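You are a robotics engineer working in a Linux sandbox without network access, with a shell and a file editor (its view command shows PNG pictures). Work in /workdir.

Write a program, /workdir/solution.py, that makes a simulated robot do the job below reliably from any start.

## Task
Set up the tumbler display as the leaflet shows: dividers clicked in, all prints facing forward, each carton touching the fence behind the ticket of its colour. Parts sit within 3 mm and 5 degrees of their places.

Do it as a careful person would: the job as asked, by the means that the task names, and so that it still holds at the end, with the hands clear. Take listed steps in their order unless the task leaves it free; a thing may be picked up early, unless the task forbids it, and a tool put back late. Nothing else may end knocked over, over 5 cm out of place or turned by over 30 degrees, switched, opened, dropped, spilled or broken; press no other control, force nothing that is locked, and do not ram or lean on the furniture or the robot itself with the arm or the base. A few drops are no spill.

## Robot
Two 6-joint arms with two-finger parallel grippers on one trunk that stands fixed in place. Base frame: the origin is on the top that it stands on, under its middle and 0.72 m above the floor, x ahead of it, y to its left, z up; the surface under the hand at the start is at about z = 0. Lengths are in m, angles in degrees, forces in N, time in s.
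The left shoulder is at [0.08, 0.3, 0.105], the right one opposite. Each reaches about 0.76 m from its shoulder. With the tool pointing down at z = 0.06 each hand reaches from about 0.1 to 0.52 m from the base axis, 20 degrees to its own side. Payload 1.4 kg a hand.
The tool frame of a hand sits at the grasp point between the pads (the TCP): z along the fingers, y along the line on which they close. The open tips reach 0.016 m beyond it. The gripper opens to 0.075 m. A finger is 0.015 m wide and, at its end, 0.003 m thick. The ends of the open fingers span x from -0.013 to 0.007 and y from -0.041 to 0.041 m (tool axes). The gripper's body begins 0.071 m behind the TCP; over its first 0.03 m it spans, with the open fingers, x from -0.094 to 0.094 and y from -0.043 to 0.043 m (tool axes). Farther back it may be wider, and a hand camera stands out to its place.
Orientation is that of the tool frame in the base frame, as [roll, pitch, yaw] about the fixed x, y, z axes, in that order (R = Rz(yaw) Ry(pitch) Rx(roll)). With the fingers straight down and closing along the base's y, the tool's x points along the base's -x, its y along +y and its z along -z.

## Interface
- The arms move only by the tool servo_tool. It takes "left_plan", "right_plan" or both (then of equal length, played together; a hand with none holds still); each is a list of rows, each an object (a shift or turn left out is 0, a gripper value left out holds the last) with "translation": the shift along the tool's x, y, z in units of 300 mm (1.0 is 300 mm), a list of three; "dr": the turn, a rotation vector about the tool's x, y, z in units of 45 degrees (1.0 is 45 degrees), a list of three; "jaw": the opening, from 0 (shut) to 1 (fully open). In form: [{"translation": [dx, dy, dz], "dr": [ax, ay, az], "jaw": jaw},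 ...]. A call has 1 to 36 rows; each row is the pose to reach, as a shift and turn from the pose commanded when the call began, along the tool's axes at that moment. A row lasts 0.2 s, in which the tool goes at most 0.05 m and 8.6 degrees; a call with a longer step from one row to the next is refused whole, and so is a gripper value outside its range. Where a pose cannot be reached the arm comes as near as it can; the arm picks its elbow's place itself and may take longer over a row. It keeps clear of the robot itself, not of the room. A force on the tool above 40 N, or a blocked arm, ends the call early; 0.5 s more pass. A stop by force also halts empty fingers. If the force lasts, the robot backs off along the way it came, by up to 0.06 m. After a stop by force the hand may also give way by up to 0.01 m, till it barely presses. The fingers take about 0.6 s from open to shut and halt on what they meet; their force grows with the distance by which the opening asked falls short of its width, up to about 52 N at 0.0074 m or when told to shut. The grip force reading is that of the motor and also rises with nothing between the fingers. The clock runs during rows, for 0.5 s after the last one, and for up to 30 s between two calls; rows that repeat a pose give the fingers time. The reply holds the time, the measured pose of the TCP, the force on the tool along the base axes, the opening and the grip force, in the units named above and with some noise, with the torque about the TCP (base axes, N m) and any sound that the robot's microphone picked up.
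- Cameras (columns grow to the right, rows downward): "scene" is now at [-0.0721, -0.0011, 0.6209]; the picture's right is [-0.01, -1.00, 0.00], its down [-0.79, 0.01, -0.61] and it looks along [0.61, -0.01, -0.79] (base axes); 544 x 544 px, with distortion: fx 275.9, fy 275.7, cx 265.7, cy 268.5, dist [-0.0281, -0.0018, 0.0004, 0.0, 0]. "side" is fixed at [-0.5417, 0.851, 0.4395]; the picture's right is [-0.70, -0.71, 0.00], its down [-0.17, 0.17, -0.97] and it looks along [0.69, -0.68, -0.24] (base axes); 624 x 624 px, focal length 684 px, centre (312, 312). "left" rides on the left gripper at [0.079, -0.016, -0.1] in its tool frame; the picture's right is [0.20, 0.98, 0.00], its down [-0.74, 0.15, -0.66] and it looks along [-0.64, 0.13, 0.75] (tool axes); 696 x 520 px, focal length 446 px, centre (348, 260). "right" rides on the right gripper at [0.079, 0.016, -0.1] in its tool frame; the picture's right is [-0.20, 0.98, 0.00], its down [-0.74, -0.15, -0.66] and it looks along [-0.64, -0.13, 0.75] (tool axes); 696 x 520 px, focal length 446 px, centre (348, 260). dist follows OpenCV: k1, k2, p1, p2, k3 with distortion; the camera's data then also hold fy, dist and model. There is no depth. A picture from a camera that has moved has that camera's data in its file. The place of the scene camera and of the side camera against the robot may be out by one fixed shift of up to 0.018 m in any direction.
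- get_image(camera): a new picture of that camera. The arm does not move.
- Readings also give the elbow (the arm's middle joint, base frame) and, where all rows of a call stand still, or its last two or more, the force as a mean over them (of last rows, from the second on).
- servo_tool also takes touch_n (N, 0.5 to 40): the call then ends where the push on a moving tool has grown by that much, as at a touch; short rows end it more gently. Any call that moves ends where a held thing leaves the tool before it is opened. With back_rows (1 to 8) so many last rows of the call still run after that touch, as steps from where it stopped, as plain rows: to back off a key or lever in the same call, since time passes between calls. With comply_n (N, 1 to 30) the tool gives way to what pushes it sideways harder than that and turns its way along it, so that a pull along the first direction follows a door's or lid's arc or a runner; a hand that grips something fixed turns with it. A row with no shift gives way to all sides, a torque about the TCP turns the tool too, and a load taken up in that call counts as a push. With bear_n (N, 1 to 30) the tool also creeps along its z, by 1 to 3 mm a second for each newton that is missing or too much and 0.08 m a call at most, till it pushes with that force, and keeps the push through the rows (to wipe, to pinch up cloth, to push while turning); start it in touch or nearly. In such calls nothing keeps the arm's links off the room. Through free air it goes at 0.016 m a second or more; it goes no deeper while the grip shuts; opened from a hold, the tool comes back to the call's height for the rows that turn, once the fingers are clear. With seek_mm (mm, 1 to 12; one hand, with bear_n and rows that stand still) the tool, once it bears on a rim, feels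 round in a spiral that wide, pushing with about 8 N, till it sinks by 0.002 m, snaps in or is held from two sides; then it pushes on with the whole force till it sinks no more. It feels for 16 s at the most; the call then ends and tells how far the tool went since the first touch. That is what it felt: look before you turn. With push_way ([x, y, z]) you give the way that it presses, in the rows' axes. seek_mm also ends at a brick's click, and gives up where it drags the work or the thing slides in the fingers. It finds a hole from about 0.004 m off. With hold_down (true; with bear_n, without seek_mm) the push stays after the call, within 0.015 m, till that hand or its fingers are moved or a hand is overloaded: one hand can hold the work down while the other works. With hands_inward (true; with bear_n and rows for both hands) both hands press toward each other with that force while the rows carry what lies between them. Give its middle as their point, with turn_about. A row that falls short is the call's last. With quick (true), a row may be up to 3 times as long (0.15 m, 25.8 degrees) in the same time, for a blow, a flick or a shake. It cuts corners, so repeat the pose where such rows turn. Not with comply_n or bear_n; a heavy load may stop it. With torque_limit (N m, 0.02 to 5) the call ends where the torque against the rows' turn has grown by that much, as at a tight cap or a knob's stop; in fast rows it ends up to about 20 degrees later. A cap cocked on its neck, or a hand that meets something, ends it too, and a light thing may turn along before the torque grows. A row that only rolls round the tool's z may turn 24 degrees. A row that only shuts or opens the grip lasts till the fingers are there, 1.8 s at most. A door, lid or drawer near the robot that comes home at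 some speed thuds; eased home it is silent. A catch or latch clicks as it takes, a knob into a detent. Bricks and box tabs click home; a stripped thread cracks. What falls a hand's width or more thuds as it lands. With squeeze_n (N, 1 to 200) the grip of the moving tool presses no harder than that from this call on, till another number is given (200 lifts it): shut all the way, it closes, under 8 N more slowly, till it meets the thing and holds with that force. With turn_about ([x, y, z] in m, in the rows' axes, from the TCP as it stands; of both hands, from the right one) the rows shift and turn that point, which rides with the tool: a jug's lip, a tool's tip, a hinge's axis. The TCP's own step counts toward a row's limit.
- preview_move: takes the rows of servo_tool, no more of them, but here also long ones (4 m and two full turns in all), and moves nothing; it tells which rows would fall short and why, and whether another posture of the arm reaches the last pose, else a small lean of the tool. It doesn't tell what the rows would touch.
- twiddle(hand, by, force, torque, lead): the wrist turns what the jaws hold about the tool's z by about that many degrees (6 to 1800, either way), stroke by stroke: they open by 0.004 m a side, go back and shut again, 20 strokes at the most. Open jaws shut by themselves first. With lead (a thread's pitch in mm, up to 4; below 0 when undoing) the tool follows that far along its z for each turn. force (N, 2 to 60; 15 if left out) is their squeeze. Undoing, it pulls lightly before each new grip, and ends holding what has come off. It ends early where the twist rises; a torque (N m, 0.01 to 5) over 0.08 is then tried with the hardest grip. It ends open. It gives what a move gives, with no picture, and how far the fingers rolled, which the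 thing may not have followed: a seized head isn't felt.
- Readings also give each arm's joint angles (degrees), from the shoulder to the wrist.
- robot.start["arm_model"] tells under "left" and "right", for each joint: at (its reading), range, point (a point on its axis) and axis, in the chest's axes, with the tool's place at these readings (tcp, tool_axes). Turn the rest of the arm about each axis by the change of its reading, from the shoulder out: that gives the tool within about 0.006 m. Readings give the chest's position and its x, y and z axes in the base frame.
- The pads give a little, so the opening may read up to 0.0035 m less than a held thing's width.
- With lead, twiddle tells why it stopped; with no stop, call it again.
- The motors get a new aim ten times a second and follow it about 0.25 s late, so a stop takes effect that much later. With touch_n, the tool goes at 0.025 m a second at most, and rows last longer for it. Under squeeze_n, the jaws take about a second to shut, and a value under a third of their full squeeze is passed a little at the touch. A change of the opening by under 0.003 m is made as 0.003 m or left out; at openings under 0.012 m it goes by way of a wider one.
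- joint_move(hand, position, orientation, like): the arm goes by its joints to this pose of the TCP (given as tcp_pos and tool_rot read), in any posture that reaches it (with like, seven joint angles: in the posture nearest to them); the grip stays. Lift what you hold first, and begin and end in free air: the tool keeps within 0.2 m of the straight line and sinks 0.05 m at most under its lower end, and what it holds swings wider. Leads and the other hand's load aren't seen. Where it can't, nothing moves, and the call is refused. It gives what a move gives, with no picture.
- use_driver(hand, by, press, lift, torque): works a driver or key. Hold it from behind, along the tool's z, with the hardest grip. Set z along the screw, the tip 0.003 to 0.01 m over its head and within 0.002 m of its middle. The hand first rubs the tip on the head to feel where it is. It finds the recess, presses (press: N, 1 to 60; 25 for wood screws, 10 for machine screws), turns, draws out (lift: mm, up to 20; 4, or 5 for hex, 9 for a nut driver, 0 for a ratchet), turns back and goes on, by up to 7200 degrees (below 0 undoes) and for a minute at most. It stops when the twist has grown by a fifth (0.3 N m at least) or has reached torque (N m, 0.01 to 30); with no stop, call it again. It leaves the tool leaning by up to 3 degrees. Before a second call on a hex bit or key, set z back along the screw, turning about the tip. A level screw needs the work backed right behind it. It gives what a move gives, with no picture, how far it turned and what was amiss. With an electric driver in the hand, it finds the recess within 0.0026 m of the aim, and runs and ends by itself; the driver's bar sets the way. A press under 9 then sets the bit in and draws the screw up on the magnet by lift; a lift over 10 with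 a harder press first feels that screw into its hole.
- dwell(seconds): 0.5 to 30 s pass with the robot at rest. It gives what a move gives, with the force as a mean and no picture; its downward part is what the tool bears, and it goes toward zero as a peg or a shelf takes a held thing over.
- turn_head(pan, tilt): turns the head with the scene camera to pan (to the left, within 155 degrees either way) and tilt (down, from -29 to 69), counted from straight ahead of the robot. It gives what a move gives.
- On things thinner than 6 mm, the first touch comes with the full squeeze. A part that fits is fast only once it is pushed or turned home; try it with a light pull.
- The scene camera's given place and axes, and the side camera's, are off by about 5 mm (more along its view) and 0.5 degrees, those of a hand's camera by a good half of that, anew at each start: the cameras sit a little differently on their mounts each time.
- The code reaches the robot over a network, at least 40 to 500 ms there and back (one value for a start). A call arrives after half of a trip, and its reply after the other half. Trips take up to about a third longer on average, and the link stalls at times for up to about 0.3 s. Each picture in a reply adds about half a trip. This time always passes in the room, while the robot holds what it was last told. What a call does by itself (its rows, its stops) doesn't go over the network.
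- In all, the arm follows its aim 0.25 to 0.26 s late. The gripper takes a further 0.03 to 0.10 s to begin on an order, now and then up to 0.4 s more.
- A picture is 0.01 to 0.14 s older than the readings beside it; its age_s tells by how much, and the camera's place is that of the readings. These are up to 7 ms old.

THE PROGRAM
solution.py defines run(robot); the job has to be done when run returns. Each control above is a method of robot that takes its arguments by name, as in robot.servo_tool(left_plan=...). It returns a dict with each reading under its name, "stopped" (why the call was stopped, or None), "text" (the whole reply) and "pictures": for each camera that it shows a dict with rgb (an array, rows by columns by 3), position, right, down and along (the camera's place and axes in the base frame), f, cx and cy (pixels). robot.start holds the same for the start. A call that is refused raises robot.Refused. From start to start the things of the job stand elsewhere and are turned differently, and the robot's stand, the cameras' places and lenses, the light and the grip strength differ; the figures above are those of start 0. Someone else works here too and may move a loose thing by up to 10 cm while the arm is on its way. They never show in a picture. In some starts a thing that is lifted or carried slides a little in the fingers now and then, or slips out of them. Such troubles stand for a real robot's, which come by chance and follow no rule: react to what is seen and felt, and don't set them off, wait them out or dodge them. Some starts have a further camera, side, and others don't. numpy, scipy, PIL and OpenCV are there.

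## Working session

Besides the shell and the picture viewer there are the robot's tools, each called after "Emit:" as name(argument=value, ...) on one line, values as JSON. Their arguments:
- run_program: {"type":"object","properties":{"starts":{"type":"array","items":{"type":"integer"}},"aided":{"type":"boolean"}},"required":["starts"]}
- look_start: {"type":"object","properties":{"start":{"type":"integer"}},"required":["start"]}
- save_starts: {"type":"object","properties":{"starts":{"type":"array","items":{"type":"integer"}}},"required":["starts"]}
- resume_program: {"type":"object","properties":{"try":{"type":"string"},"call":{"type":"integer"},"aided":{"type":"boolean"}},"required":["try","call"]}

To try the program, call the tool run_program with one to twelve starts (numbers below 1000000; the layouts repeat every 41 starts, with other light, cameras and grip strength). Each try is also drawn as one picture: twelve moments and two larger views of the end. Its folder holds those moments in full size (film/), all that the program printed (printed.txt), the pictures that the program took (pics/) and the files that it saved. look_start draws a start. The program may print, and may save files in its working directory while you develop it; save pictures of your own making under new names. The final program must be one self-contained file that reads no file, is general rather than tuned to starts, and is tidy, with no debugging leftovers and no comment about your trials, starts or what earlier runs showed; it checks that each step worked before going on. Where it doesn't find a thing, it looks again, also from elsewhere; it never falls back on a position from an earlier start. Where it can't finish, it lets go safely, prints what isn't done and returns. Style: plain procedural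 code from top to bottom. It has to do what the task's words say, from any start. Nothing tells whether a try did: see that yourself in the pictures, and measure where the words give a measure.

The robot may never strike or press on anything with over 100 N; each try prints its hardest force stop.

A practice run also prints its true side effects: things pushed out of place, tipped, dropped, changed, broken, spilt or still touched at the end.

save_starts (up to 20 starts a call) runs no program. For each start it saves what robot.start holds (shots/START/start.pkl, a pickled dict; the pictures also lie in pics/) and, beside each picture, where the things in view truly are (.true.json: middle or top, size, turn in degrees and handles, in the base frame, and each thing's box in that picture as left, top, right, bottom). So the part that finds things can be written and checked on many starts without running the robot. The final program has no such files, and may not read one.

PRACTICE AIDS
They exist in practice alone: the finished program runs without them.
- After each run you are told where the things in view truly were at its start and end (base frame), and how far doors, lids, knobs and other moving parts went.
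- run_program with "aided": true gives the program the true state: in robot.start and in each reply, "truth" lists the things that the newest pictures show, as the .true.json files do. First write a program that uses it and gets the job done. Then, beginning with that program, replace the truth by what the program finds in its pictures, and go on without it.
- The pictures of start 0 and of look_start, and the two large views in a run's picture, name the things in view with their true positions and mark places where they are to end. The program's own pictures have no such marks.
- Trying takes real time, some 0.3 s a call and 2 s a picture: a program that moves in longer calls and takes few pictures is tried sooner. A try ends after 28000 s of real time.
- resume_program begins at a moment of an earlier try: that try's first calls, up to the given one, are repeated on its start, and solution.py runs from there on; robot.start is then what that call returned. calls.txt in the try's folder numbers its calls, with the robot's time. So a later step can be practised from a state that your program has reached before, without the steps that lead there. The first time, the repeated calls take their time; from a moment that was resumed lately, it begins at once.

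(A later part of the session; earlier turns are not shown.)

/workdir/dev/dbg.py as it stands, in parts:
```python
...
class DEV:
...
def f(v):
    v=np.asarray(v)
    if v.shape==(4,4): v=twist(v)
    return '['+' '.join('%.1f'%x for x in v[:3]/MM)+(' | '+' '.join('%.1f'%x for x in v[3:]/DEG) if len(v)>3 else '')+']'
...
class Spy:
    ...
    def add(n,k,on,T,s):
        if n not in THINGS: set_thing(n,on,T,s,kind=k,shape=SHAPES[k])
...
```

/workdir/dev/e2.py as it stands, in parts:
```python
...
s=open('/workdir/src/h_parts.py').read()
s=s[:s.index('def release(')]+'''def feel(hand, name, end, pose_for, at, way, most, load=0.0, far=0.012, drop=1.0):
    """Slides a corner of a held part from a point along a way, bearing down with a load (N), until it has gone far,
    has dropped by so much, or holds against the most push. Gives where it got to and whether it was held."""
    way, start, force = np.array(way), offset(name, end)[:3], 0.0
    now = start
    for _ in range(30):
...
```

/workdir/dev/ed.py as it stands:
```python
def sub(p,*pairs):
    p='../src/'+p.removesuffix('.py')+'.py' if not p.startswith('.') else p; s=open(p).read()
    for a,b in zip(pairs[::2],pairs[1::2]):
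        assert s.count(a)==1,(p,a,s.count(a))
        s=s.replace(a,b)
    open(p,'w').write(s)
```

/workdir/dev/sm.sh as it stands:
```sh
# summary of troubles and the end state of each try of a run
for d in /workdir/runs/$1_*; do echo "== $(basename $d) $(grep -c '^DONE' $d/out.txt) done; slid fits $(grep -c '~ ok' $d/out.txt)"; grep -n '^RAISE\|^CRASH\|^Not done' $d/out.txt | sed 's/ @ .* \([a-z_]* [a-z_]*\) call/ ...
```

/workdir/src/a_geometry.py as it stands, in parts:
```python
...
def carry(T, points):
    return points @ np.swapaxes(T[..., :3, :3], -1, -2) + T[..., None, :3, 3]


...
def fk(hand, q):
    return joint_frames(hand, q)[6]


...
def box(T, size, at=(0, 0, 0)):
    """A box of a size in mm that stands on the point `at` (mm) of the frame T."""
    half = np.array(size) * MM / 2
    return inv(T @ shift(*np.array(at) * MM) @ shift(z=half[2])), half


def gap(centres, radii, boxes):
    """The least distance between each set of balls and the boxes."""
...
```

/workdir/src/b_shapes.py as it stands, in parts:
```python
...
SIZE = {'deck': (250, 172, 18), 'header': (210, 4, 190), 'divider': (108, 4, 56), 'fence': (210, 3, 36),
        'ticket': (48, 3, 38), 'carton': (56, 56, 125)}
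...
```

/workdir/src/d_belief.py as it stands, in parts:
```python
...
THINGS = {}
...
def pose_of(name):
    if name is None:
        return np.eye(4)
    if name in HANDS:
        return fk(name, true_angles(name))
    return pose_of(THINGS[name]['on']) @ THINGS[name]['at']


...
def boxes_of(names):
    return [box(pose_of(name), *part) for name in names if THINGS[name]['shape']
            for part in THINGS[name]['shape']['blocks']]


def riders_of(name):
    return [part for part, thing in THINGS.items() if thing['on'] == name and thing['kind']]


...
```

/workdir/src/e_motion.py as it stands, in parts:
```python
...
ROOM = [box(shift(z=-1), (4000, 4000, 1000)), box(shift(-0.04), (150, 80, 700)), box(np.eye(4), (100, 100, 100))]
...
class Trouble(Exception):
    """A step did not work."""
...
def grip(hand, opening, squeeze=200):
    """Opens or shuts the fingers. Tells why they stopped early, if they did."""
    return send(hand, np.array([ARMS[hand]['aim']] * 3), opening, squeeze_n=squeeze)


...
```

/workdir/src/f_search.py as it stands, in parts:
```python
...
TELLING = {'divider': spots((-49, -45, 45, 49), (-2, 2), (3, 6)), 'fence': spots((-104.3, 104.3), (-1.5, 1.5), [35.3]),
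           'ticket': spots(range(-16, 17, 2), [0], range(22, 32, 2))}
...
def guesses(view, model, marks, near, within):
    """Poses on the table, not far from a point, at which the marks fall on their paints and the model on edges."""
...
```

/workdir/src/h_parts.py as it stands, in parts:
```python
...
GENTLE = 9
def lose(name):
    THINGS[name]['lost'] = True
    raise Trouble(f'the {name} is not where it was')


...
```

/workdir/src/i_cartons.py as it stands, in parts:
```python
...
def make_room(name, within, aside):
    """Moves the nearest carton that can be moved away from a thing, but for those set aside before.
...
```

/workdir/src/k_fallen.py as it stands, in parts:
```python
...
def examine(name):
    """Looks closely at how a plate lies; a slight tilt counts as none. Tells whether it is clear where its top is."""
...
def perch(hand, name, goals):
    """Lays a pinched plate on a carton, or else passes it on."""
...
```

View /workdir/pics/a.png

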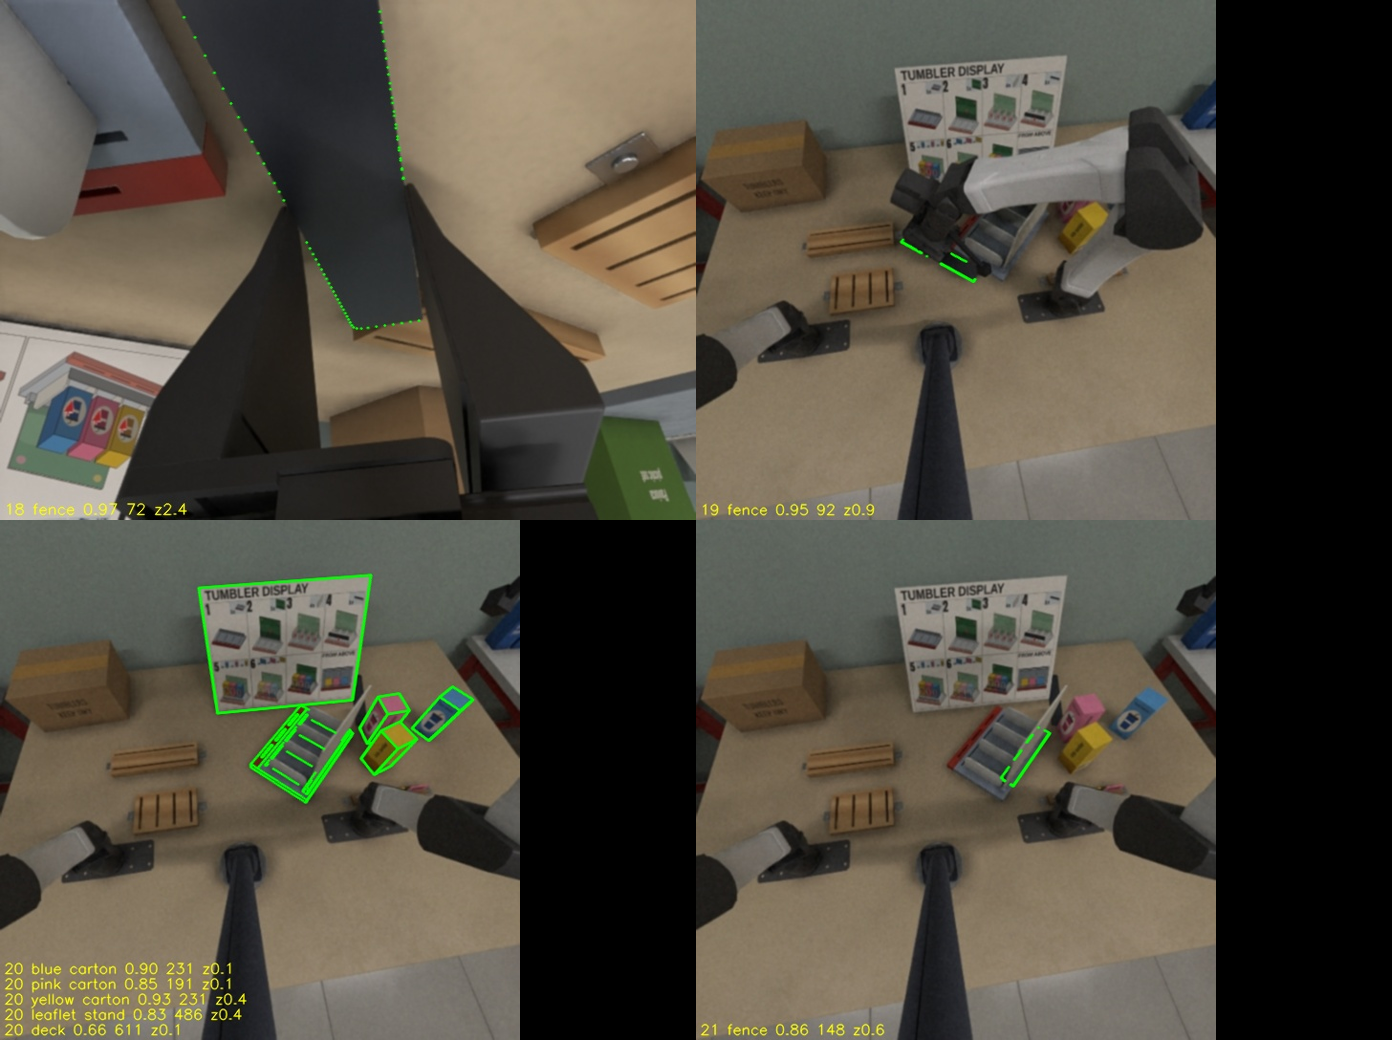

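```bash
cd /workdir/dev; cat an60.py; python3 an60.py | tail -40; cat ../runs/044*/printed.txt | head -5 | cut -c1-300
```

```text
import pickle,sys,glob,os,re
tot=0
for d in sorted(glob.glob('../runs/0[234]*')):
    try: log=pickle.load(open(d+'/log.pkl','rb')); out=open(d+'/out.txt').read()
    except Exception: continue
    n=len(re.findall('^  gripped',out,re.M)); tot+=n
    ev=[(i,m[-1][m[1]+'_gripper_width']) for i,m in enumerate(log) if m[0]=='move' and m[-1]['stopped'] and 'left the' in m[-1]['stopped']]
    sl=[(a,round(float(b))) for a,b in re.findall(r'v\d+ \w+ +([a-z]+(?: carton)?)[ \d]*~ ok [^\[]*\[\S+ \S+ (\S+)',out) if abs(float(b))>5]
    if ev or sl: print(d[8:],n,'left',ev[:4],'slid',sl[:6])
print(tot)
025_start44 20 left [] slid [('pink carton', 22), ('pink carton', 5), ('pink carton', -6)]
025_start56 4 left [] slid [('divider', 34), ('divider', -38)]
026_start207 27 left [(42, 0.0), (92, 0.0)] slid [('ticket', -6)]
026_start220 66 left [] slid [('header', -11)]
027_start205 2 left [] slid [('header', -24)]
027_start208 21 left [(1679, 0.0064), (1692, 0.0062)] slid []
028_start205 16 left [] slid [('yellow carton', -6)]
028_start212 17 left [] slid [('divider', -5), ('blue carton', -6)]
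029_start247 23 left [(577, 0.0072), (714, 0.0072)] slid []
029_start250 11 left [(19, 0.0346), (660, 0.0256)] slid []
029_start256 21 left [(662, 0.007)] slid []
029_start257 15 left [(510, 0.0368)] slid [('fence', -6), ('yellow carton', -5), ('pink carton', -5), ('pink carton', 11), ('pink carton', 10)]
031_start258 27 left [(100, 0.0), (853, 0.0075), (861, 0.0065)] slid []
031_start260 17 left [] slid [('ticket', -7)]
031_start263 26 left [(827, 0.007)] slid []
031_start264 15 left [(799, 0.007)] slid []
031_start265 9 left [(77, 0.0289)] slid []
033_start263 4 left [(30, 0.0)] slid []
035_start267 17 left [] slid [('blue carton', 17)]
035_start269 19 left [(44, 0.0)] slid [('divider', -7)]
036_start275 17 left [(39, 0.0)] slid []
039_start251 18 left [] slid [('yellow carton', 6), ('pink carton', 6), ('pink carton', 8), ('pink carton', 12)]
039_start252 11 left [] slid [('fence', -17), ('yellow carton', -21)]
039_start278 22 left [] slid [('pink carton', -6)]
042_start251 2 left [] slid [('pink carton', -6)]
043_start252 12 left [(311, 0.0)] slid []
043_start282 15 left [(297, 0.0), (405, 0.0301)] slid [('divider', -6)]
043_start283 20 left [(396, 0.0359)] slid []
043_start284 21 left [] slid [('yellow carton', -6), ('yellow carton', 6), ('yellow carton', -5), ('yellow carton', 7), ('yellow carton', -7), ('blue carton', -5)]
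044_start252 0 left [(36, 0.0126)] slid []
982
ion.py", line 2741, in run2
    persist(do_step, steps)
    ~~~~~~~^^^^^^^^^^^^^^^^
  File "solution.py", line 2573, in persist
    raise Trouble(last)
```

```bash
cd /workdir; grep -n '~ ok\|^RAISE\|^PLAN\|^DONE' runs/043_start252/out.txt | cut -c1-160; echo; grep -n '~ ok\|^RAISE\|^PLAN' runs/043_start282/out.txt | cut -c1-160 | head -40
```

```text
218:PLAN header 0 0.7741144523552694 right [0.0 0.0 160.0 | -161.4 0.0 79.6]
267:DONE header [-0.7 0.2 -0.5 | -1.7 -0.1 0.0]
274:PLAN divider 3 -99 0.9081632653061225 left [0.0 0.0 35.0 | -173.9 0.0 46.6]
324:DONE divider 3 [0.1 0.1 0.1 | -0.2 0.0 -0.0]
331:PLAN divider 4 -33 0.9081632653061225 left [0.0 0.0 35.0 | -173.9 0.0 46.6]
379:DONE divider 4 [0.0 0.2 0.0 | 0.3 0.3 0.0]
386:PLAN divider 2 33 0.5546511218589397 left [-12.0 0.0 35.0 | -173.9 0.0 46.6]
437:DONE divider 2 [0.1 -0.3 -0.4 | -0.1 -0.0 -0.1]
498:PLAN divider 1 99 0.6441520181442888 left [0.0 0.0 35.7 | 176.5 -0.0 35.1]
566:DONE divider 1 [-0.0 0.6 0.3 | 0.8 -0.6 0.2]
573:PLAN fence 0 0.6430133164673191 left [-66.0 0.0 32.4 | 0.0 165.0 0.0]
583:RAISE 1 the fence slipped out of the fingers @ find_slot approach travel drive send check_grips call 460
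625:    v185 right pink carton~ ok 0.96/81 z=0.7 [0.5 -0.2 -4.1 | -0.5 -0.3 -0.1]
631:PLAN fence 0 -inf left [-82.5 0.0 28.8 | 0.0 120.0 0.0]
632:RAISE 2 no hand can bring the fence to its place @ run run set_up persist do_step fetch call 511
646:PLAN fence 0 -inf left [-82.5 0.0 28.8 | 0.0 120.0 0.0]
647:RAISE 3 no hand can bring the fence to its place @ run run set_up persist do_step fetch call 514
660:PLAN fence 0 -inf left [-82.5 0.0 28.8 | 0.0 120.0 0.0]
661:RAISE 4 no hand can bring the fence to its place @ run run set_up persist do_step fetch call 516
674:PLAN fence 0 -inf left [-82.5 0.0 28.8 | 0.0 120.0 0.0]
675:RAISE 5 no hand can bring the fence to its place @ run run set_up persist do_step fetch call 518
688:PLAN fence 0 -inf left [-82.5 0.0 28.8 | 0.0 120.0 0.0]
689:RAISE 6 no hand can bring the fence to its place @ run run set_up persist do_step fetch call 520
702:PLAN fence 0 -inf left [-82.5 0.0 28.8 | 0.0 120.0 0.0]
703:RAISE 7 no hand can bring the fence to its place @ run run set_up persist do_step fetch call 522
716:PLAN fence 0 -inf left [-82.5 0.0 28.8 | 0.0 120.0 0.0]
717:RAISE 8 no hand can bring the fence to its place @ run run set_up persist do_step fetch call 524
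719:RAISE 9 no hand can bring the fence to its place @ _run_code <module> run run set_up persist call 524

119:PLAN header 0 0.5602493787197667 right [80.0 -0.0 130.0 | -142.8 0.0 109.6]
177:PLAN divider 1 -99 0.9081632653061225 left [0.0 0.0 35.0 | 0.0 150.0 0.0]
235:PLAN divider 2 -33 0.9081632653061225 left [0.0 0.0 35.0 | 0.0 150.0 0.0]
293:PLAN divider 3 33 0.8436612930287222 left [-24.0 0.0 36.4 | 0.0 165.0 0.0]
371:PLAN divider 4 99 0.793981678604815 left [-24.0 0.0 36.4 | 0.0 165.0 0.0]
389:    v123 left  divider 4~ ok 0.94/44 z=1.2 [-7.5 0.0 -6.0 | 0.0 7.6 -0.1]
426:PLAN fence 0 0.840112734526836 left [49.5 0.0 34.0 | 0.0 180.0 0.0]
437:RAISE 1 the fence slipped out of the fingers @ find_slot approach travel drive send check_grips call 409
458:PLAN fence 0 0.983545918367347 left [-49.5 0.0 33.2 | -179.6 0.0 11.8]
462:RAISE 2 the fence is not where it was @ persist do_step fetch take close_on lose call 424
483:PLAN fence 0 0.8605152222627739 left [-49.5 0.0 34.0 | -180.0 0.0 0.0]
491:RAISE 3 the fence is not where it was @ persist do_step fetch take close_on lose call 444
512:PLAN fence 0 0.49092277890018227 left [82.5 0.0 30.3 | 0.0 142.5 0.0]
518:RAISE 4 the fence is not where it was @ persist do_step fetch take close_on lose call 461
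665:PLAN fence 0 0.5516316697458279 right [49.5 -0.0 29.8 | -166.3 0.0 68.9]
670:RAISE 5 the fence is not where it was @ persist do_step fetch take close_on lose call 601
697:RAISE 6 the blue carton slipped out of the fingers @ move_carton set_down travel drive send check_grips call 621
729:PLAN fence 0 -inf left [-82.5 0.0 28.8 | 0.0 120.0 0.0]
730:RAISE 7 no hand can bring the fence to its place @ run run set_up persist do_step fetch call 648
744:PLAN fence 0 -inf left [-82.5 0.0 28.8 | 0.0 120.0 0.0]
745:RAISE 8 no hand can bring the fence to its place @ run run set_up persist do_step fetch call 651
747:RAISE 9 no hand can bring the fence to its place @ _run_code <module> run run set_up persist call 651
```

```bash
cd /workdir/dev; cat ../src/b_shapes.py | sed -n 1,89p | grep -n 'KEEP_OUT\|LYING\|SIZE =' ; grep -n 'def box' -A8 ../src/a_geometry.py ../src/b_shapes.py; grep -n 'def gap' -A12 ../src/a_geometry.py ../src/b_shapes.py; cat build.py; cat endchk.py; cat cx.py
```

```text
4:SIZE = {'deck': (250, 172, 18), 'header': (210, 4, 190), 'divider': (108, 4, 56), 'fence': (210, 3, 36),
78:KEEP_OUT = {'header rack': [((271, 24, 11), (0, -22.5, 0)), ((700, 400, 150), (-100, 320, 0))],
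83:LYING = {kind: shift(0, -height / 2 * MM, thick / 2 * MM) @ turn(0, -90 * DEG) for kind, (_, thick, height) in SIZE.items()}
../src/a_geometry.py:169:def box(T, size, at=(0, 0, 0)):
../src/a_geometry.py-170-    """A box of a size in mm that stands on the point `at` (mm) of the frame T."""
../src/a_geometry.py-171-    half = np.array(size) * MM / 2
../src/a_geometry.py-172-    return inv(T @ shift(*np.array(at) * MM) @ shift(z=half[2])), half
../src/a_geometry.py-173-
../src/a_geometry.py-174-
../src/a_geometry.py-175-def gap(centres, radii, boxes):
../src/a_geometry.py-176-    """The least distance between each set of balls and the boxes."""
../src/a_geometry.py-177-    points = np.ascontiguousarray(centres.reshape(-1, 3).T, np.float32)
--
../src/b_shapes.py:17:def box_edges(size, at=(0, 0, 0)):
../src/b_shapes.py-18-    low, high = ring(at[0], at[1], *size[:2], at[2]), ring(at[0], at[1], *size[:2], at[2] + size[2])
../src/b_shapes.py-19-    return low + high + [(a[0], b[0]) for a, b in zip(low, high)]
../src/b_shapes.py-20-
../src/b_shapes.py-21-
../src/b_shapes.py-22-def shape(edges, blocks, step=4, darks=()):
../src/b_shapes.py-23-    """Points along the edges with their directions, and the solid blocks.
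../src/b_shapes.py-24-    A dark edge has a dark hollow to its left, seen from above."""
../src/b_shapes.py-25-    points, ways, dark = [], [], []
../src/a_geometry.py:175:def gap(centres, radii, boxes):
../src/a_geometry.py-176-    """The least distance between each set of balls and the boxes."""
../src/a_geometry.py-177-    points = np.ascontiguousarray(centres.reshape(-1, 3).T, np.float32)
../src/a_geometry.py-178-    least = np.ones(points.shape[1], np.float32)
../src/a_geometry.py-179-    for to_box, half in boxes:
../src/a_geometry.py-180-        to_box = to_box.astype(np.float32)
../src/a_geometry.py-181-        d = np.abs(to_box[:3, :3] @ points + to_box[:3, 3:]) - half[:, None].astype(np.float32)
../src/a_geometry.py-182-        out = np.maximum(d, 0)
../src/a_geometry.py-183-        least = np.minimum(least, np.sqrt((out * out).sum(0)) + np.minimum(d.max(0), 0))
../src/a_geometry.py-184-    return (least.reshape(centres.shape[:-1]) - radii).min(-1)
../src/a_geometry.py-185-
import glob,sys,re
src=''.join(open(n).read()+'\n' for n in sorted(glob.glob('/workdir/src/[a-z]_*.py')))
args=sys.argv[1:]
if args==['final']:
    src=''.join(l for l in src.splitlines(True) if not l.rstrip().endswith('#D'))
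    src=re.sub(r'\n+(# -----)',r'\n\n\n\1',src); src=re.sub(r'\n{2,}(def |class )',r'\n\n\n\1',src).rstrip()+'\n'
else:
    src+='\nrun2=run\n'+open('/workdir/dev/dbg.py').read()+''.join(open(a).read() for a in args)
open('/workdir/solution.py','w').write(src)
compile(src,'solution.py','exec')
import sys,re
bad=[];n=0
for l in open(sys.argv[1]+'/out.txt'):
    m=re.match(r'END (.*) \[(.*)\] tilt (\d+) yaw (-?\d+)',l)
    if not m: continue
    name=m[1]; x,y,z=map(float,m[2].split()); t=int(m[3]); w=int(m[4])
    if 'header' in name: G=(0,72,102);per=360
    elif 'fence' in name: G=(0,-52,25);per=180
    elif 'divider' in name: G=(min((-99,-33,33,99),key=lambda a:abs(a-x)),8,36);per=180;w-=90
    elif 'carton' in name: G=(min((-66,0,66),key=lambda a:abs(a-x)),-22.5,81);per=360
    elif 'ticket' in name: G=({'y':-66,'p':0,'b':66}[name[0]],-75,26);per=360
    else: continue
    n+=1; d=(x-G[0],y-G[1],z-G[2]); w=(w+per/2)%per-per/2; r=sum(a*a for a in d)**.5
    if r>2.4 or t>=4 or abs(w)>=4: bad.append('%s%s(%.1f,%.1f,%.1f t%d w%d)'%('!' if r>3.3 or t>5 or abs(w)>5 else '',name.split()[-1],*d,t,w))
print('  END',n,'seen;',' '.join(bad))
import sys,re,glob
import numpy as np
def nums(s): return [float(x) for x in re.findall(r'-?\d+\.?\d*',s)]
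rows=[]
for d in sorted(sum((glob.glob('/workdir/runs/%s*'%a) for a in sys.argv[1:]),[])):
    try: L=open(d+'/out.txt').read().splitlines()
    except Exception: continue
    L=[l for l in L if not l.startswith('    ')]
    for i,l in enumerate(L):
        if l.startswith('  pushed'):
            # previous measure
            j=i
            while not L[j].startswith('  offset'): j-=1
            m=re.match(r'  TRUE (\w+) carton in deck \[(.*?)\] believed \[(.*?)\] tilt (\S+) yaw (\S+)',L[j+1])
            if not m: continue
            lane={'yellow':-66,'pink':0,'blue':66}[m[1]]
            t,b=nums(m[2]),nums(m[3]); sd=nums(L[j].split('sd')[1])[:3]
            sides=[x for x in L[j:i] if x.startswith('  sides')]
            p=nums(l)
            k=i
            while k<len(L)-2 and not L[k].startswith('  seat'): k+=1
            m2=re.match(r'  TRUE (\w+) carton in deck \[(.*?)\] believed \[(.*?)\] tilt (\S+) yaw (\S+)',L[k+1])
            if not m2 or m2[1]!=m[1]: continue
            t2,b2=nums(m2[2]),nums(m2[3])
            print(d[-12:],m[1][:4],'meas err x %5.1f y %5.1f sd %.1f'%(b[0]-t[0],b[1]-t[1],sd[0]),'| pushed x %5.1f tilt %5.1f'%(p[0],p[4]),'| true x %5.1f y %4.1f yaw %s'%(t2[0]-lane,t2[1]+22.5,m2[5]),'| seat x %5.1f y %4.1f'%(b2[0]-lane,b2[1]+22.5),sides[0][8:] if sides else '')
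            rows.append((b[0]-t[0],p[0],p[4],t2[0]-lane,b2[0]-t2[0],b2[1]-t2[1]))
R=np.array(rows); print(len(R),'mean',R.mean(0).round(2),'sd',R.std(0).round(2)); print(np.corrcoef(R.T).round(2))
```

```bash
cd /workdir/dev; python3 - <<'E'
from ed import sub
sub('k_fallen', "np.abs(x) + tilt ** 2", "np.abs(x) + 2.5 * tilt ** 2",
"""    if looks < 2:
        lose(name)
    lying""", """    others = ROOM[:1] + boxes_of(set(THINGS) - {name})
    if looks < 2 or gap(carry(pose_of(name), THINGS[name]['shape']['points']), 0, others) < -0.005:
        THINGS[name]['decoys'] = THINGS[name].get('decoys', [])[-1:] + [box(pose_of(name), np.add(SIZE[kind], 10), (0, 0, -5))]
        lose(name)
    THINGS[name]['decoys'] = []
    lying""",
'''Looks closely at how a plate lies; a slight tilt counts as none. Tells whether it is clear where its top is."""''',
'''Looks closely at how a plate lies; a slight tilt counts as none. Tells whether it is clear where its top is.
    What turns out not to be the plate is noted as a decoy."""''',
"grip(hand, 0, GENTLE)\n    DEV.say('  pinched'", "grip(hand, 0, GENTLE if kind == 'ticket' else 2 * GENTLE)\n    DEV.say('  pinched'",
"""    if not plans:
        raise Trouble(f'no hand can pinch the {name}')
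    return max(plans, key=lambda plan: plan[:2])[2:]""",
"""    return max(plans, key=lambda plan: plan[:2], default=[None] * 4)[2:]""",
'''if it can be, one that brings it to a perch."""''', '''if it can be, one that brings it to a perch. None, if it is boxed in."""''',
"""    known = examine(name)
    for _ in range(5):""", """    known, aside = examine(name), []
    for _ in range(6):""",
"""        DEV.say('PINCH'""", """        if hand is None:
            if make_room(name, 0.2, aside):
                continue
            raise Trouble(f'no hand can pinch the {name}')
        DEV.say('PINCH'""")
sub('f_search', """    poses = [T for T in guesses(view, model, marks, near, within) if gap(carry(T, model['points'][::9]), 0, others) > -0.015]
""", """    taken, overlap = (others + THINGS[name].get('decoys', []), 0.004) if kind in TELLING else (others, 0.015)
    poses = [T for T in guesses(view, model, marks, near, within) if gap(carry(T, model['points'][::3]), 0, taken) > -overlap]
""")
sub('l_survey', "(pose_of(name)[:2, 3], 0.25) if known", "(pose_of(name)[:2, 3], 0.25 + 0.2 * len(THINGS[name].get('decoys', []))) if known")
E
cat > exp6.py <<'E'
_drive=drive
DROP={'divider':1,'fence':0,'ticket':0}
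def drive(hand, way, step=0.008, angle=3, pushes=0, **options):
    import inspect as I
    names=riders_of(hand)
    if names and angle==7.5 and 'find_slot' in [s.function for s in I.stack()[:5]]:
        name=names[0]; kind=THINGS[name]['kind']
        if kind in DROP:
            DROP[kind]-=1
            if DROP[kind]<0:
                c=(fk(hand,way)@THINGS[name]['at'])[:,:3,3]
                far=np.flatnonzero((norm(c[:,:2]-pose_of('deck')[:2,3],axis=1)>0.19))
                if len(far) and far.max()>10:
                    del DROP[kind]
                    k=far[int(len(far)*0.8)]+1
                    _drive(hand,way[:k],step[:k],angle)
                    print('DROP',name,f(pose_of(name)))
                    grip(hand,0.02); grip(hand,0.02); grip(hand,0)
    return _drive(hand,way,step,angle,pushes,**options)
E
grep -n "'points'\]\[::3\]\|\[::9\]" ../src/*.py; python3 build.py exp6.py
```

```text
../src/f_search.py:130:    poses = [T for T in guesses(view, model, marks, near, within) if gap(carry(T, model['points'][::3]), 0, taken) > -overlap]
```

Emit:
run_program(starts=[285,286], aided=true)

```text
start 285: the program ran to its end; ended at 901 s after 535 calls; force stops 0; side effects: none; picture: runs/045_start285/film.png
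truly, at the start (base frame, m): display deck middle [0.392, -0.219, 0.019], turned -73.0 degrees; front fence middle [0.438, 0.1, 0.023], turned -90.0 degrees; header board middle [0.484, 0.1, 0.1], turned -90.0 degrees; little tumbler carton middle [0.506, -0.483, 0.063], turned 53.0 degrees; yellow price ticket middle [0.27, -0.48, 0.024], turned -90.0 degrees; little tumbler carton middle [0.333, -0.626, 0.063], turned -43.0 degrees; pink price ticket middle [0.27, -0.542, 0.024], turned -90.0 degrees; little tumbler carton middle [0.354, -0.483, 0.063], turned -122.0 degrees; blue price ticket middle [0.27, -0.418, 0.024], turned -90.0 degrees; lane divider middle [0.31, 0.13, 0.034], turned -90.0 degrees; lane divider middle [0.31, 0.09, 0.034], turned -90.0 degrees; lane divider middle [0.31, 0.05, 0.034], turned -90.0 degrees; lane divider middle [0.31, 0.01, 0.034], turned -90.0 degrees; tumbler shipping case middle [0.7, 0.31, 0.068], turned -87.0 degrees
truly, at the end (base frame, m): display deck middle [0.351, -0.128, 0.019], turned -1.0 degrees; front fence middle [0.57, -0.006, 0.002], turned -97.0 degrees; header board middle [0.353, -0.055, 0.102], turned -1.0 degrees; little tumbler carton middle [0.506, -0.483, 0.063], turned 53.0 degrees; yellow price ticket middle [0.27, -0.48, 0.024], turned -90.0 degrees; little tumbler carton middle [0.333, -0.626, 0.063], turned -43.0 degrees; pink price ticket middle [0.27, -0.542, 0.024], turned -90.0 degrees; little tumbler carton middle [0.354, -0.483, 0.063], turned -122.0 degrees; blue price ticket middle [0.27, -0.418, 0.024], turned -90.0 degrees; lane divider middle [0.384, -0.121, 0.036], turned -1.0 degrees; lane divider middle [0.318, -0.12, 0.036], turned 179.0 degrees; lane divider middle [0.252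, -0.119, 0.036], turned -1.0 degrees; lane divider middle [0.45, -0.122, 0.036], turned -1.0 degrees

start 286: the program ran to its end; ended at 467 s after 297 calls; force stops 0; side effects: none; picture: runs/045_start286/film.png
truly, at the start (base frame, m): display deck middle [0.262, -0.209, 0.019], turned 104.0 degrees; front fence middle [0.388, 0.1, 0.023], turned -90.0 degrees; header board middle [0.434, 0.1, 0.1], turned -90.0 degrees; little tumbler carton middle [0.384, -0.489, 0.063], turned 55.0 degrees; yellow price ticket middle [0.22, -0.48, 0.024], turned -90.0 degrees; little tumbler carton middle [0.29, -0.504, 0.063], turned -1.0 degrees; pink price ticket middle [0.22, -0.542, 0.024], turned -90.0 degrees; little tumbler carton middle [0.438, -0.357, 0.063], turned 89.0 degrees; blue price ticket middle [0.22, -0.418, 0.024], turned -90.0 degrees; lane divider middle [0.26, 0.13, 0.034], turned -90.0 degrees; lane divider middle [0.26, 0.09, 0.034], turned -90.0 degrees; lane divider middle [0.26, 0.05, 0.034], turned -90.0 degrees; lane divider middle [0.26, 0.01, 0.034], turned -90.0 degrees; leaflet middle [0.638, -0.305, 0.133], turned -86.0 degrees; tumbler shipping case middle [0.65, 0.31, 0.068], turned -87.0 degrees
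truly, at the end (base frame, m): display deck middle [0.362, -0.189, 0.019], turned -28.0 degrees; front fence middle [0.389, 0.1, 0.023], turned -90.0 degrees; header board middle [0.397, -0.123, 0.102], turned -28.0 degrees; little tumbler carton middle [0.384, -0.489, 0.063], turned 55.0 degrees; yellow price ticket middle [0.22, -0.48, 0.024], turned -90.0 degrees; little tumbler carton middle [0.29, -0.504, 0.063], turned -1.0 degrees; pink price ticket middle [0.22, -0.542, 0.024], turned -90.0 degrees; little tumbler carton middle [0.438, -0.357, 0.063], turned 89.0 degrees; blue price ticket middle [0.22, -0.418, 0.024], turned -90.0 degrees; lane divider middle [0.26, 0.13, 0.034], turned -90.0 degrees; lane divider middle [0.278, -0.136, 0.036], turned -27.0 degrees; lane divider middle [0.339, 0.007, 0.002], turned 176.0 degrees; lane divider middle [0.259, 0.01, 0.034], turned -90.0 degrees
```

```bash
cd /workdir; bash dev/sm.sh 045 200 12; for s in 285 286; do echo == $s; grep -n '^DROP\|^PINCH\|pinched\|  perch\|pass on\|  top \|find \(fence\|divider [0-9]\|ticket [0-9]\)\|^PLAN\|^DONE\|^TURN' runs/045_start$s/out.txt | cut -c1-150 | head -50; done
```

```text
== 045_start285 5 done; slid fits 1
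253:RAISE 1 the divider 3 slipped out of the fingers @ send check_grips 212
520:RAISE 2 the fence slipped out of the fingers @ send check_grips 449
559:RAISE 3 no hand can pinch the fence @ do_step pick_up 471
581:RAISE 4 no hand can pinch the fence @ do_step pick_up 481
603:RAISE 5 no hand can pinch the fence @ do_step pick_up 491
625:RAISE 6 no hand can pinch the fence @ do_step pick_up 501
647:RAISE 7 no hand can pinch the fence @ do_step pick_up 511
669:RAISE 8 no hand can pinch the fence @ do_step pick_up 521
691:RAISE 9 no hand can pinch the fence @ do_step pick_up 531
693:RAISE 10 no hand can pinch the fence @ set_up persist 531
694:Not done: the fence at 0 mm, the carton at -66 mm, the carton at 0 mm, the carton at 66 mm, the ticket at -66 mm, the ticket at 0 mm, the ticket at 66 mm (no hand can pinch the fence).
  END 12 seen; !fence(216.8,177.8,-23.0 t90 w84) !carton(95.2,-329.7,-18.0 t0 w54) !ticket(-8.8,-278.4,-2.0 t0 w-89) !carton(-9.3,-475.7,-18.0 t0 w-42) !ticket(-73.8,-340.4,-2.0 t0 w-89) !carton(9.2,-332.4,-18.0 t0 w-121) !ticket(-141.9,-216.4,-2.0 t0 w-89)
== 045_start286 2 done; slid fits 0
249:RAISE 1 the divider 3 slipped out of the fingers @ send check_grips 215
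284:RAISE 2 no hand can pinch the divider 3 @ do_step pick_up 235
306:RAISE 3 no hand can pinch the divider 3 @ do_step pick_up 245
328:RAISE 4 no hand can pinch the divider 3 @ do_step pick_up 255
350:RAISE 5 no hand can pinch the divider 3 @ do_step pick_up 265
372:RAISE 6 no hand can pinch the divider 3 @ do_step pick_up 275
394:RAISE 7 no hand can pinch the divider 3 @ do_step pick_up 285
416:RAISE 8 no hand can pinch the divider 3 @ do_step pick_up 295
418:RAISE 9 no hand can pinch the divider 3 @ set_up persist 295
419:Not done: the divider at -33 mm, the divider at 33 mm, the divider at 99 mm, the fence at 0 mm, the carton at -66 mm, the carton at 0 mm, the carton at 66 mm, the ticket at -66 mm, the ticket at 0
  END 12 seen; !fence(-111.8,319.8,-2.0 t4 w-62) board(-0.1,2.7,0.0 t2 w0) !carton(94.3,-232.1,-18.0 t0 w83) !ticket(77.2,-248.6,-2.0 t0 w-62) !carton(18.3,-289.4,-18.0 t0 w27) !ticket(40.3,-303.3,-2.0 t0 w-62) !carton(80.0,-90.2,-18.0 t0 w117) !ticket(-83.9,-193.9,-2.0 t0 w-62) !divider(-140.8,225.8,-2.0 t0 w-62) !divider(-13.3,154.3,-34.0 t90 w24) !divider(-85.4,119.4,-2.0 t0 w-62)
== 285
99:PLAN header 0 0.2169950994872749 left [-80.0 0.0 130.0 | 0.0 135.0 0.0]
179:DONE header [0.8 0.3 -0.4 | -1.2 0.2 0.2]
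186:PLAN divider 2 -99 0.9081632653061225 right [0.0 0.0 35.0 | 0.0 150.0 0.0]
233:DONE divider 2 [-0.1 -0.6 0.5 | -0.8 -0.2 -0.1]
240:PLAN divider 3 -33 0.9081632653061225 right [0.0 0.0 35.0 | 0.0 150.0 0.0]
252:DROP divider 3 [347.4 68.2 103.2 | 2.8 -2.3 1.5]
270:  find divider 3 True [0.59 0.26 0.25] [521.0 59.4 2.0 | -6.2 124.4 -124.4]
271:  find divider 3 True [0.73 0.71 0.68] [498.1 0.3 23.0 | -90.0 -2.9 2.9]
282:  top divider 3 0.116867736 [493.4 28.4 23.6 | -0.3 0.1 3.5]
287:  top divider 3 1.2299075 [494.7 28.3 22.0 | 0.2 -0.1 3.5]
288:  perch right 162 27 [0.48 0.65] yellow carton [-21.0 21.0 125.0 | -0.0 0.0 115.5]
289:PINCH divider 3 right [486.7 27.8 38.3 | -4.6 149.9 1.2]
303:  pinched 0.0552 [0.0 -1.1 -1.3 | -0.1 0.1 -0.3] [-0.3  0.7  3.7]
306:  perch right 162 28 [0.76 0.58] yellow carton [-21.0 21.0 125.0 | -0.0 0.0 135.2]
307:  perch right 162 32 [0.80 0.62] yellow carton [-21.0 21.0 125.0 | 0.0 -0.0 114.5]
337:PLAN divider 3 perched 0.5961559083514468 right [24.0 0.0 33.8 | 0.0 135.0 0.0]
387:DONE divider 3 [-0.1 -0.3 0.6 | -0.9 -0.3 -0.1]
394:PLAN divider 4 33 0.8843922530249088 right [0.0 0.0 35.0 | 0.0 150.0 0.0]
443:DONE divider 4 [-0.2 -0.5 0.4 | -0.5 -0.1 -0.0]
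450:PLAN divider 1 99 0.8594263367034128 right [0.0 0.0 35.0 | 0.0 150.0 0.0]
499:DONE divider 1 [-0.3 -0.4 0.3 | -0.9 -0.1 -0.0]
506:PLAN fence 0 0.4567566627331311 left [-49.5 0.0 29.8 | 0.0 135.0 0.0]
519:DROP fence [559.3 -3.1 391.8 | 2.7 -33.8 -47.3]
542:  find fence True [0.56 0.50 0.49] [552.3 2.0 1.5 | -65.8 74.4 -74.4]
543:  find fence True [0.58 0.53 0.47] [565.1 -15.5 22.5 | -72.4 -64.1 64.1]
553:  top fence 0.9058974 [567.8 -9.2 -1.9 | 0.5 -0.5 83.1]
558:  top fence 1.8020828 [566.5 -8.8 -0.8 | 1.2 0.8 82.7]
575:  top fence 0.53455824 [566.6 -7.8 -0.2 | 0.1 0.3 82.3]
580:  top fence 1.2792492 [566.8 -8.3 -0.2 | 0.3 0.4 82.1]
597:  top fence 0.6216148 [567.1 -8.2 -0.7 | 0.2 0.0 82.8]
602:  top fence 1.4016727 [567.6 -8.2 -0.3 | 0.4 0.1 82.6]
619:  top fence 0.28443038 [567.7 -7.6 -0.3 | 0.0 -0.1 82.4]
624:  top fence 0.99339867 [567.5 -7.8 -0.2 | 0.1 -0.0 82.4]
641:  top fence 0.20536578 [567.3 -7.9 -0.3 | -0.0 -0.0 82.4]
646:  top fence 0.5597595 [567.4 -8.2 -0.2 | 0.1 0.1 82.4]
663:  top fence 0.34782922 [567.4 -8.3 -0.1 | -0.0 0.0 82.4]
668:  top fence 1.1056082 [568.1 -8.1 0.3 | 0.1 0.0 82.3]
685:  top fence 0.28259358 [568.1 -8.2 0.3 | -0.0 0.0 82.3]
690:  top fence 1.1269171 [567.8 -8.4 0.2 | 0.0 0.1 82.3]
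== 286
119:PLAN header 0 0.6029662782924503 left [0.0 0.0 160.0 | 0.0 127.5 0.0]
172:DONE header [0.5 0.3 -0.3 | -1.6 0.1 -0.0]
179:PLAN divider 2 -99 0.705350713483109 right [24.0 -0.0 36.4 | -178.5 0.0 23.5]
229:DONE divider 2 [0.2 0.1 0.4 | 0.6 0.2 0.1]
236:PLAN divider 3 -33 0.9081632653061225 right [0.0 0.0 35.0 | -173.9 0.0 46.6]
248:DROP divider 3 [334.4 15.9 171.9 | 11.4 5.7 -172.9]
266:  find divider 3 True [0.79 0.77 0.74] [307.1 8.6 2.0 | -66.7 73.2 -73.2]
267:  find divider 3 True [0.67 0.67 0.55] [295.1 8.9 23.0 | -66.5 73.5 -73.5]
278:  top divider 3 0.31147373 [333.7 6.1 2.6 | -0.1 -0.2 -95.4]
283:  top divider 3 1.1120375 [334.1 6.0 2.0 | -0.0 -0.2 -95.5]
300:  top divider 3 0.3737477 [334.3 6.3 2.0 | 0.0 -0.0 -95.4]
305:  top divider 3 0.9998706 [334.2 6.2 2.0 | 0.0 -0.0 -95.4]
322:  top divider 3 0.5976769 [333.9 6.3 2.3 | -0.0 0.0 -95.7]
327:  top divider 3 0.7836474 [333.9 6.4 2.1 | -0.1 0.0 -95.6]
344:  top divider 3 0.63572294 [333.7 6.1 1.9 | -0.0 -0.1 -95.5]
349:  top divider 3 1.3962212 [333.9 6.1 2.1 | -0.0 -0.1 -95.5]
366:  top divider 3 0.3660195 [334.0 5.9 1.8 | -0.0 0.1 -95.5]
371:  top divider 3 1.0333291 [333.9 6.0 1.7 | -0.0 0.0 -95.6]
388:  top divider 3 0.43503544 [333.3 5.9 2.0 | -0.0 -0.0 -95.8]
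393:  top divider 3 1.1525878 [333.6 6.0 2.0 | -0.1 -0.0 -95.7]
410:  top divider 3 0.31594336 [334.1 6.4 2.0 | 0.0 -0.0 -95.6]
415:  top divider 3 0.7771002 [334.1 6.2 2.1 | 0.1 -0.0 -95.6]
```

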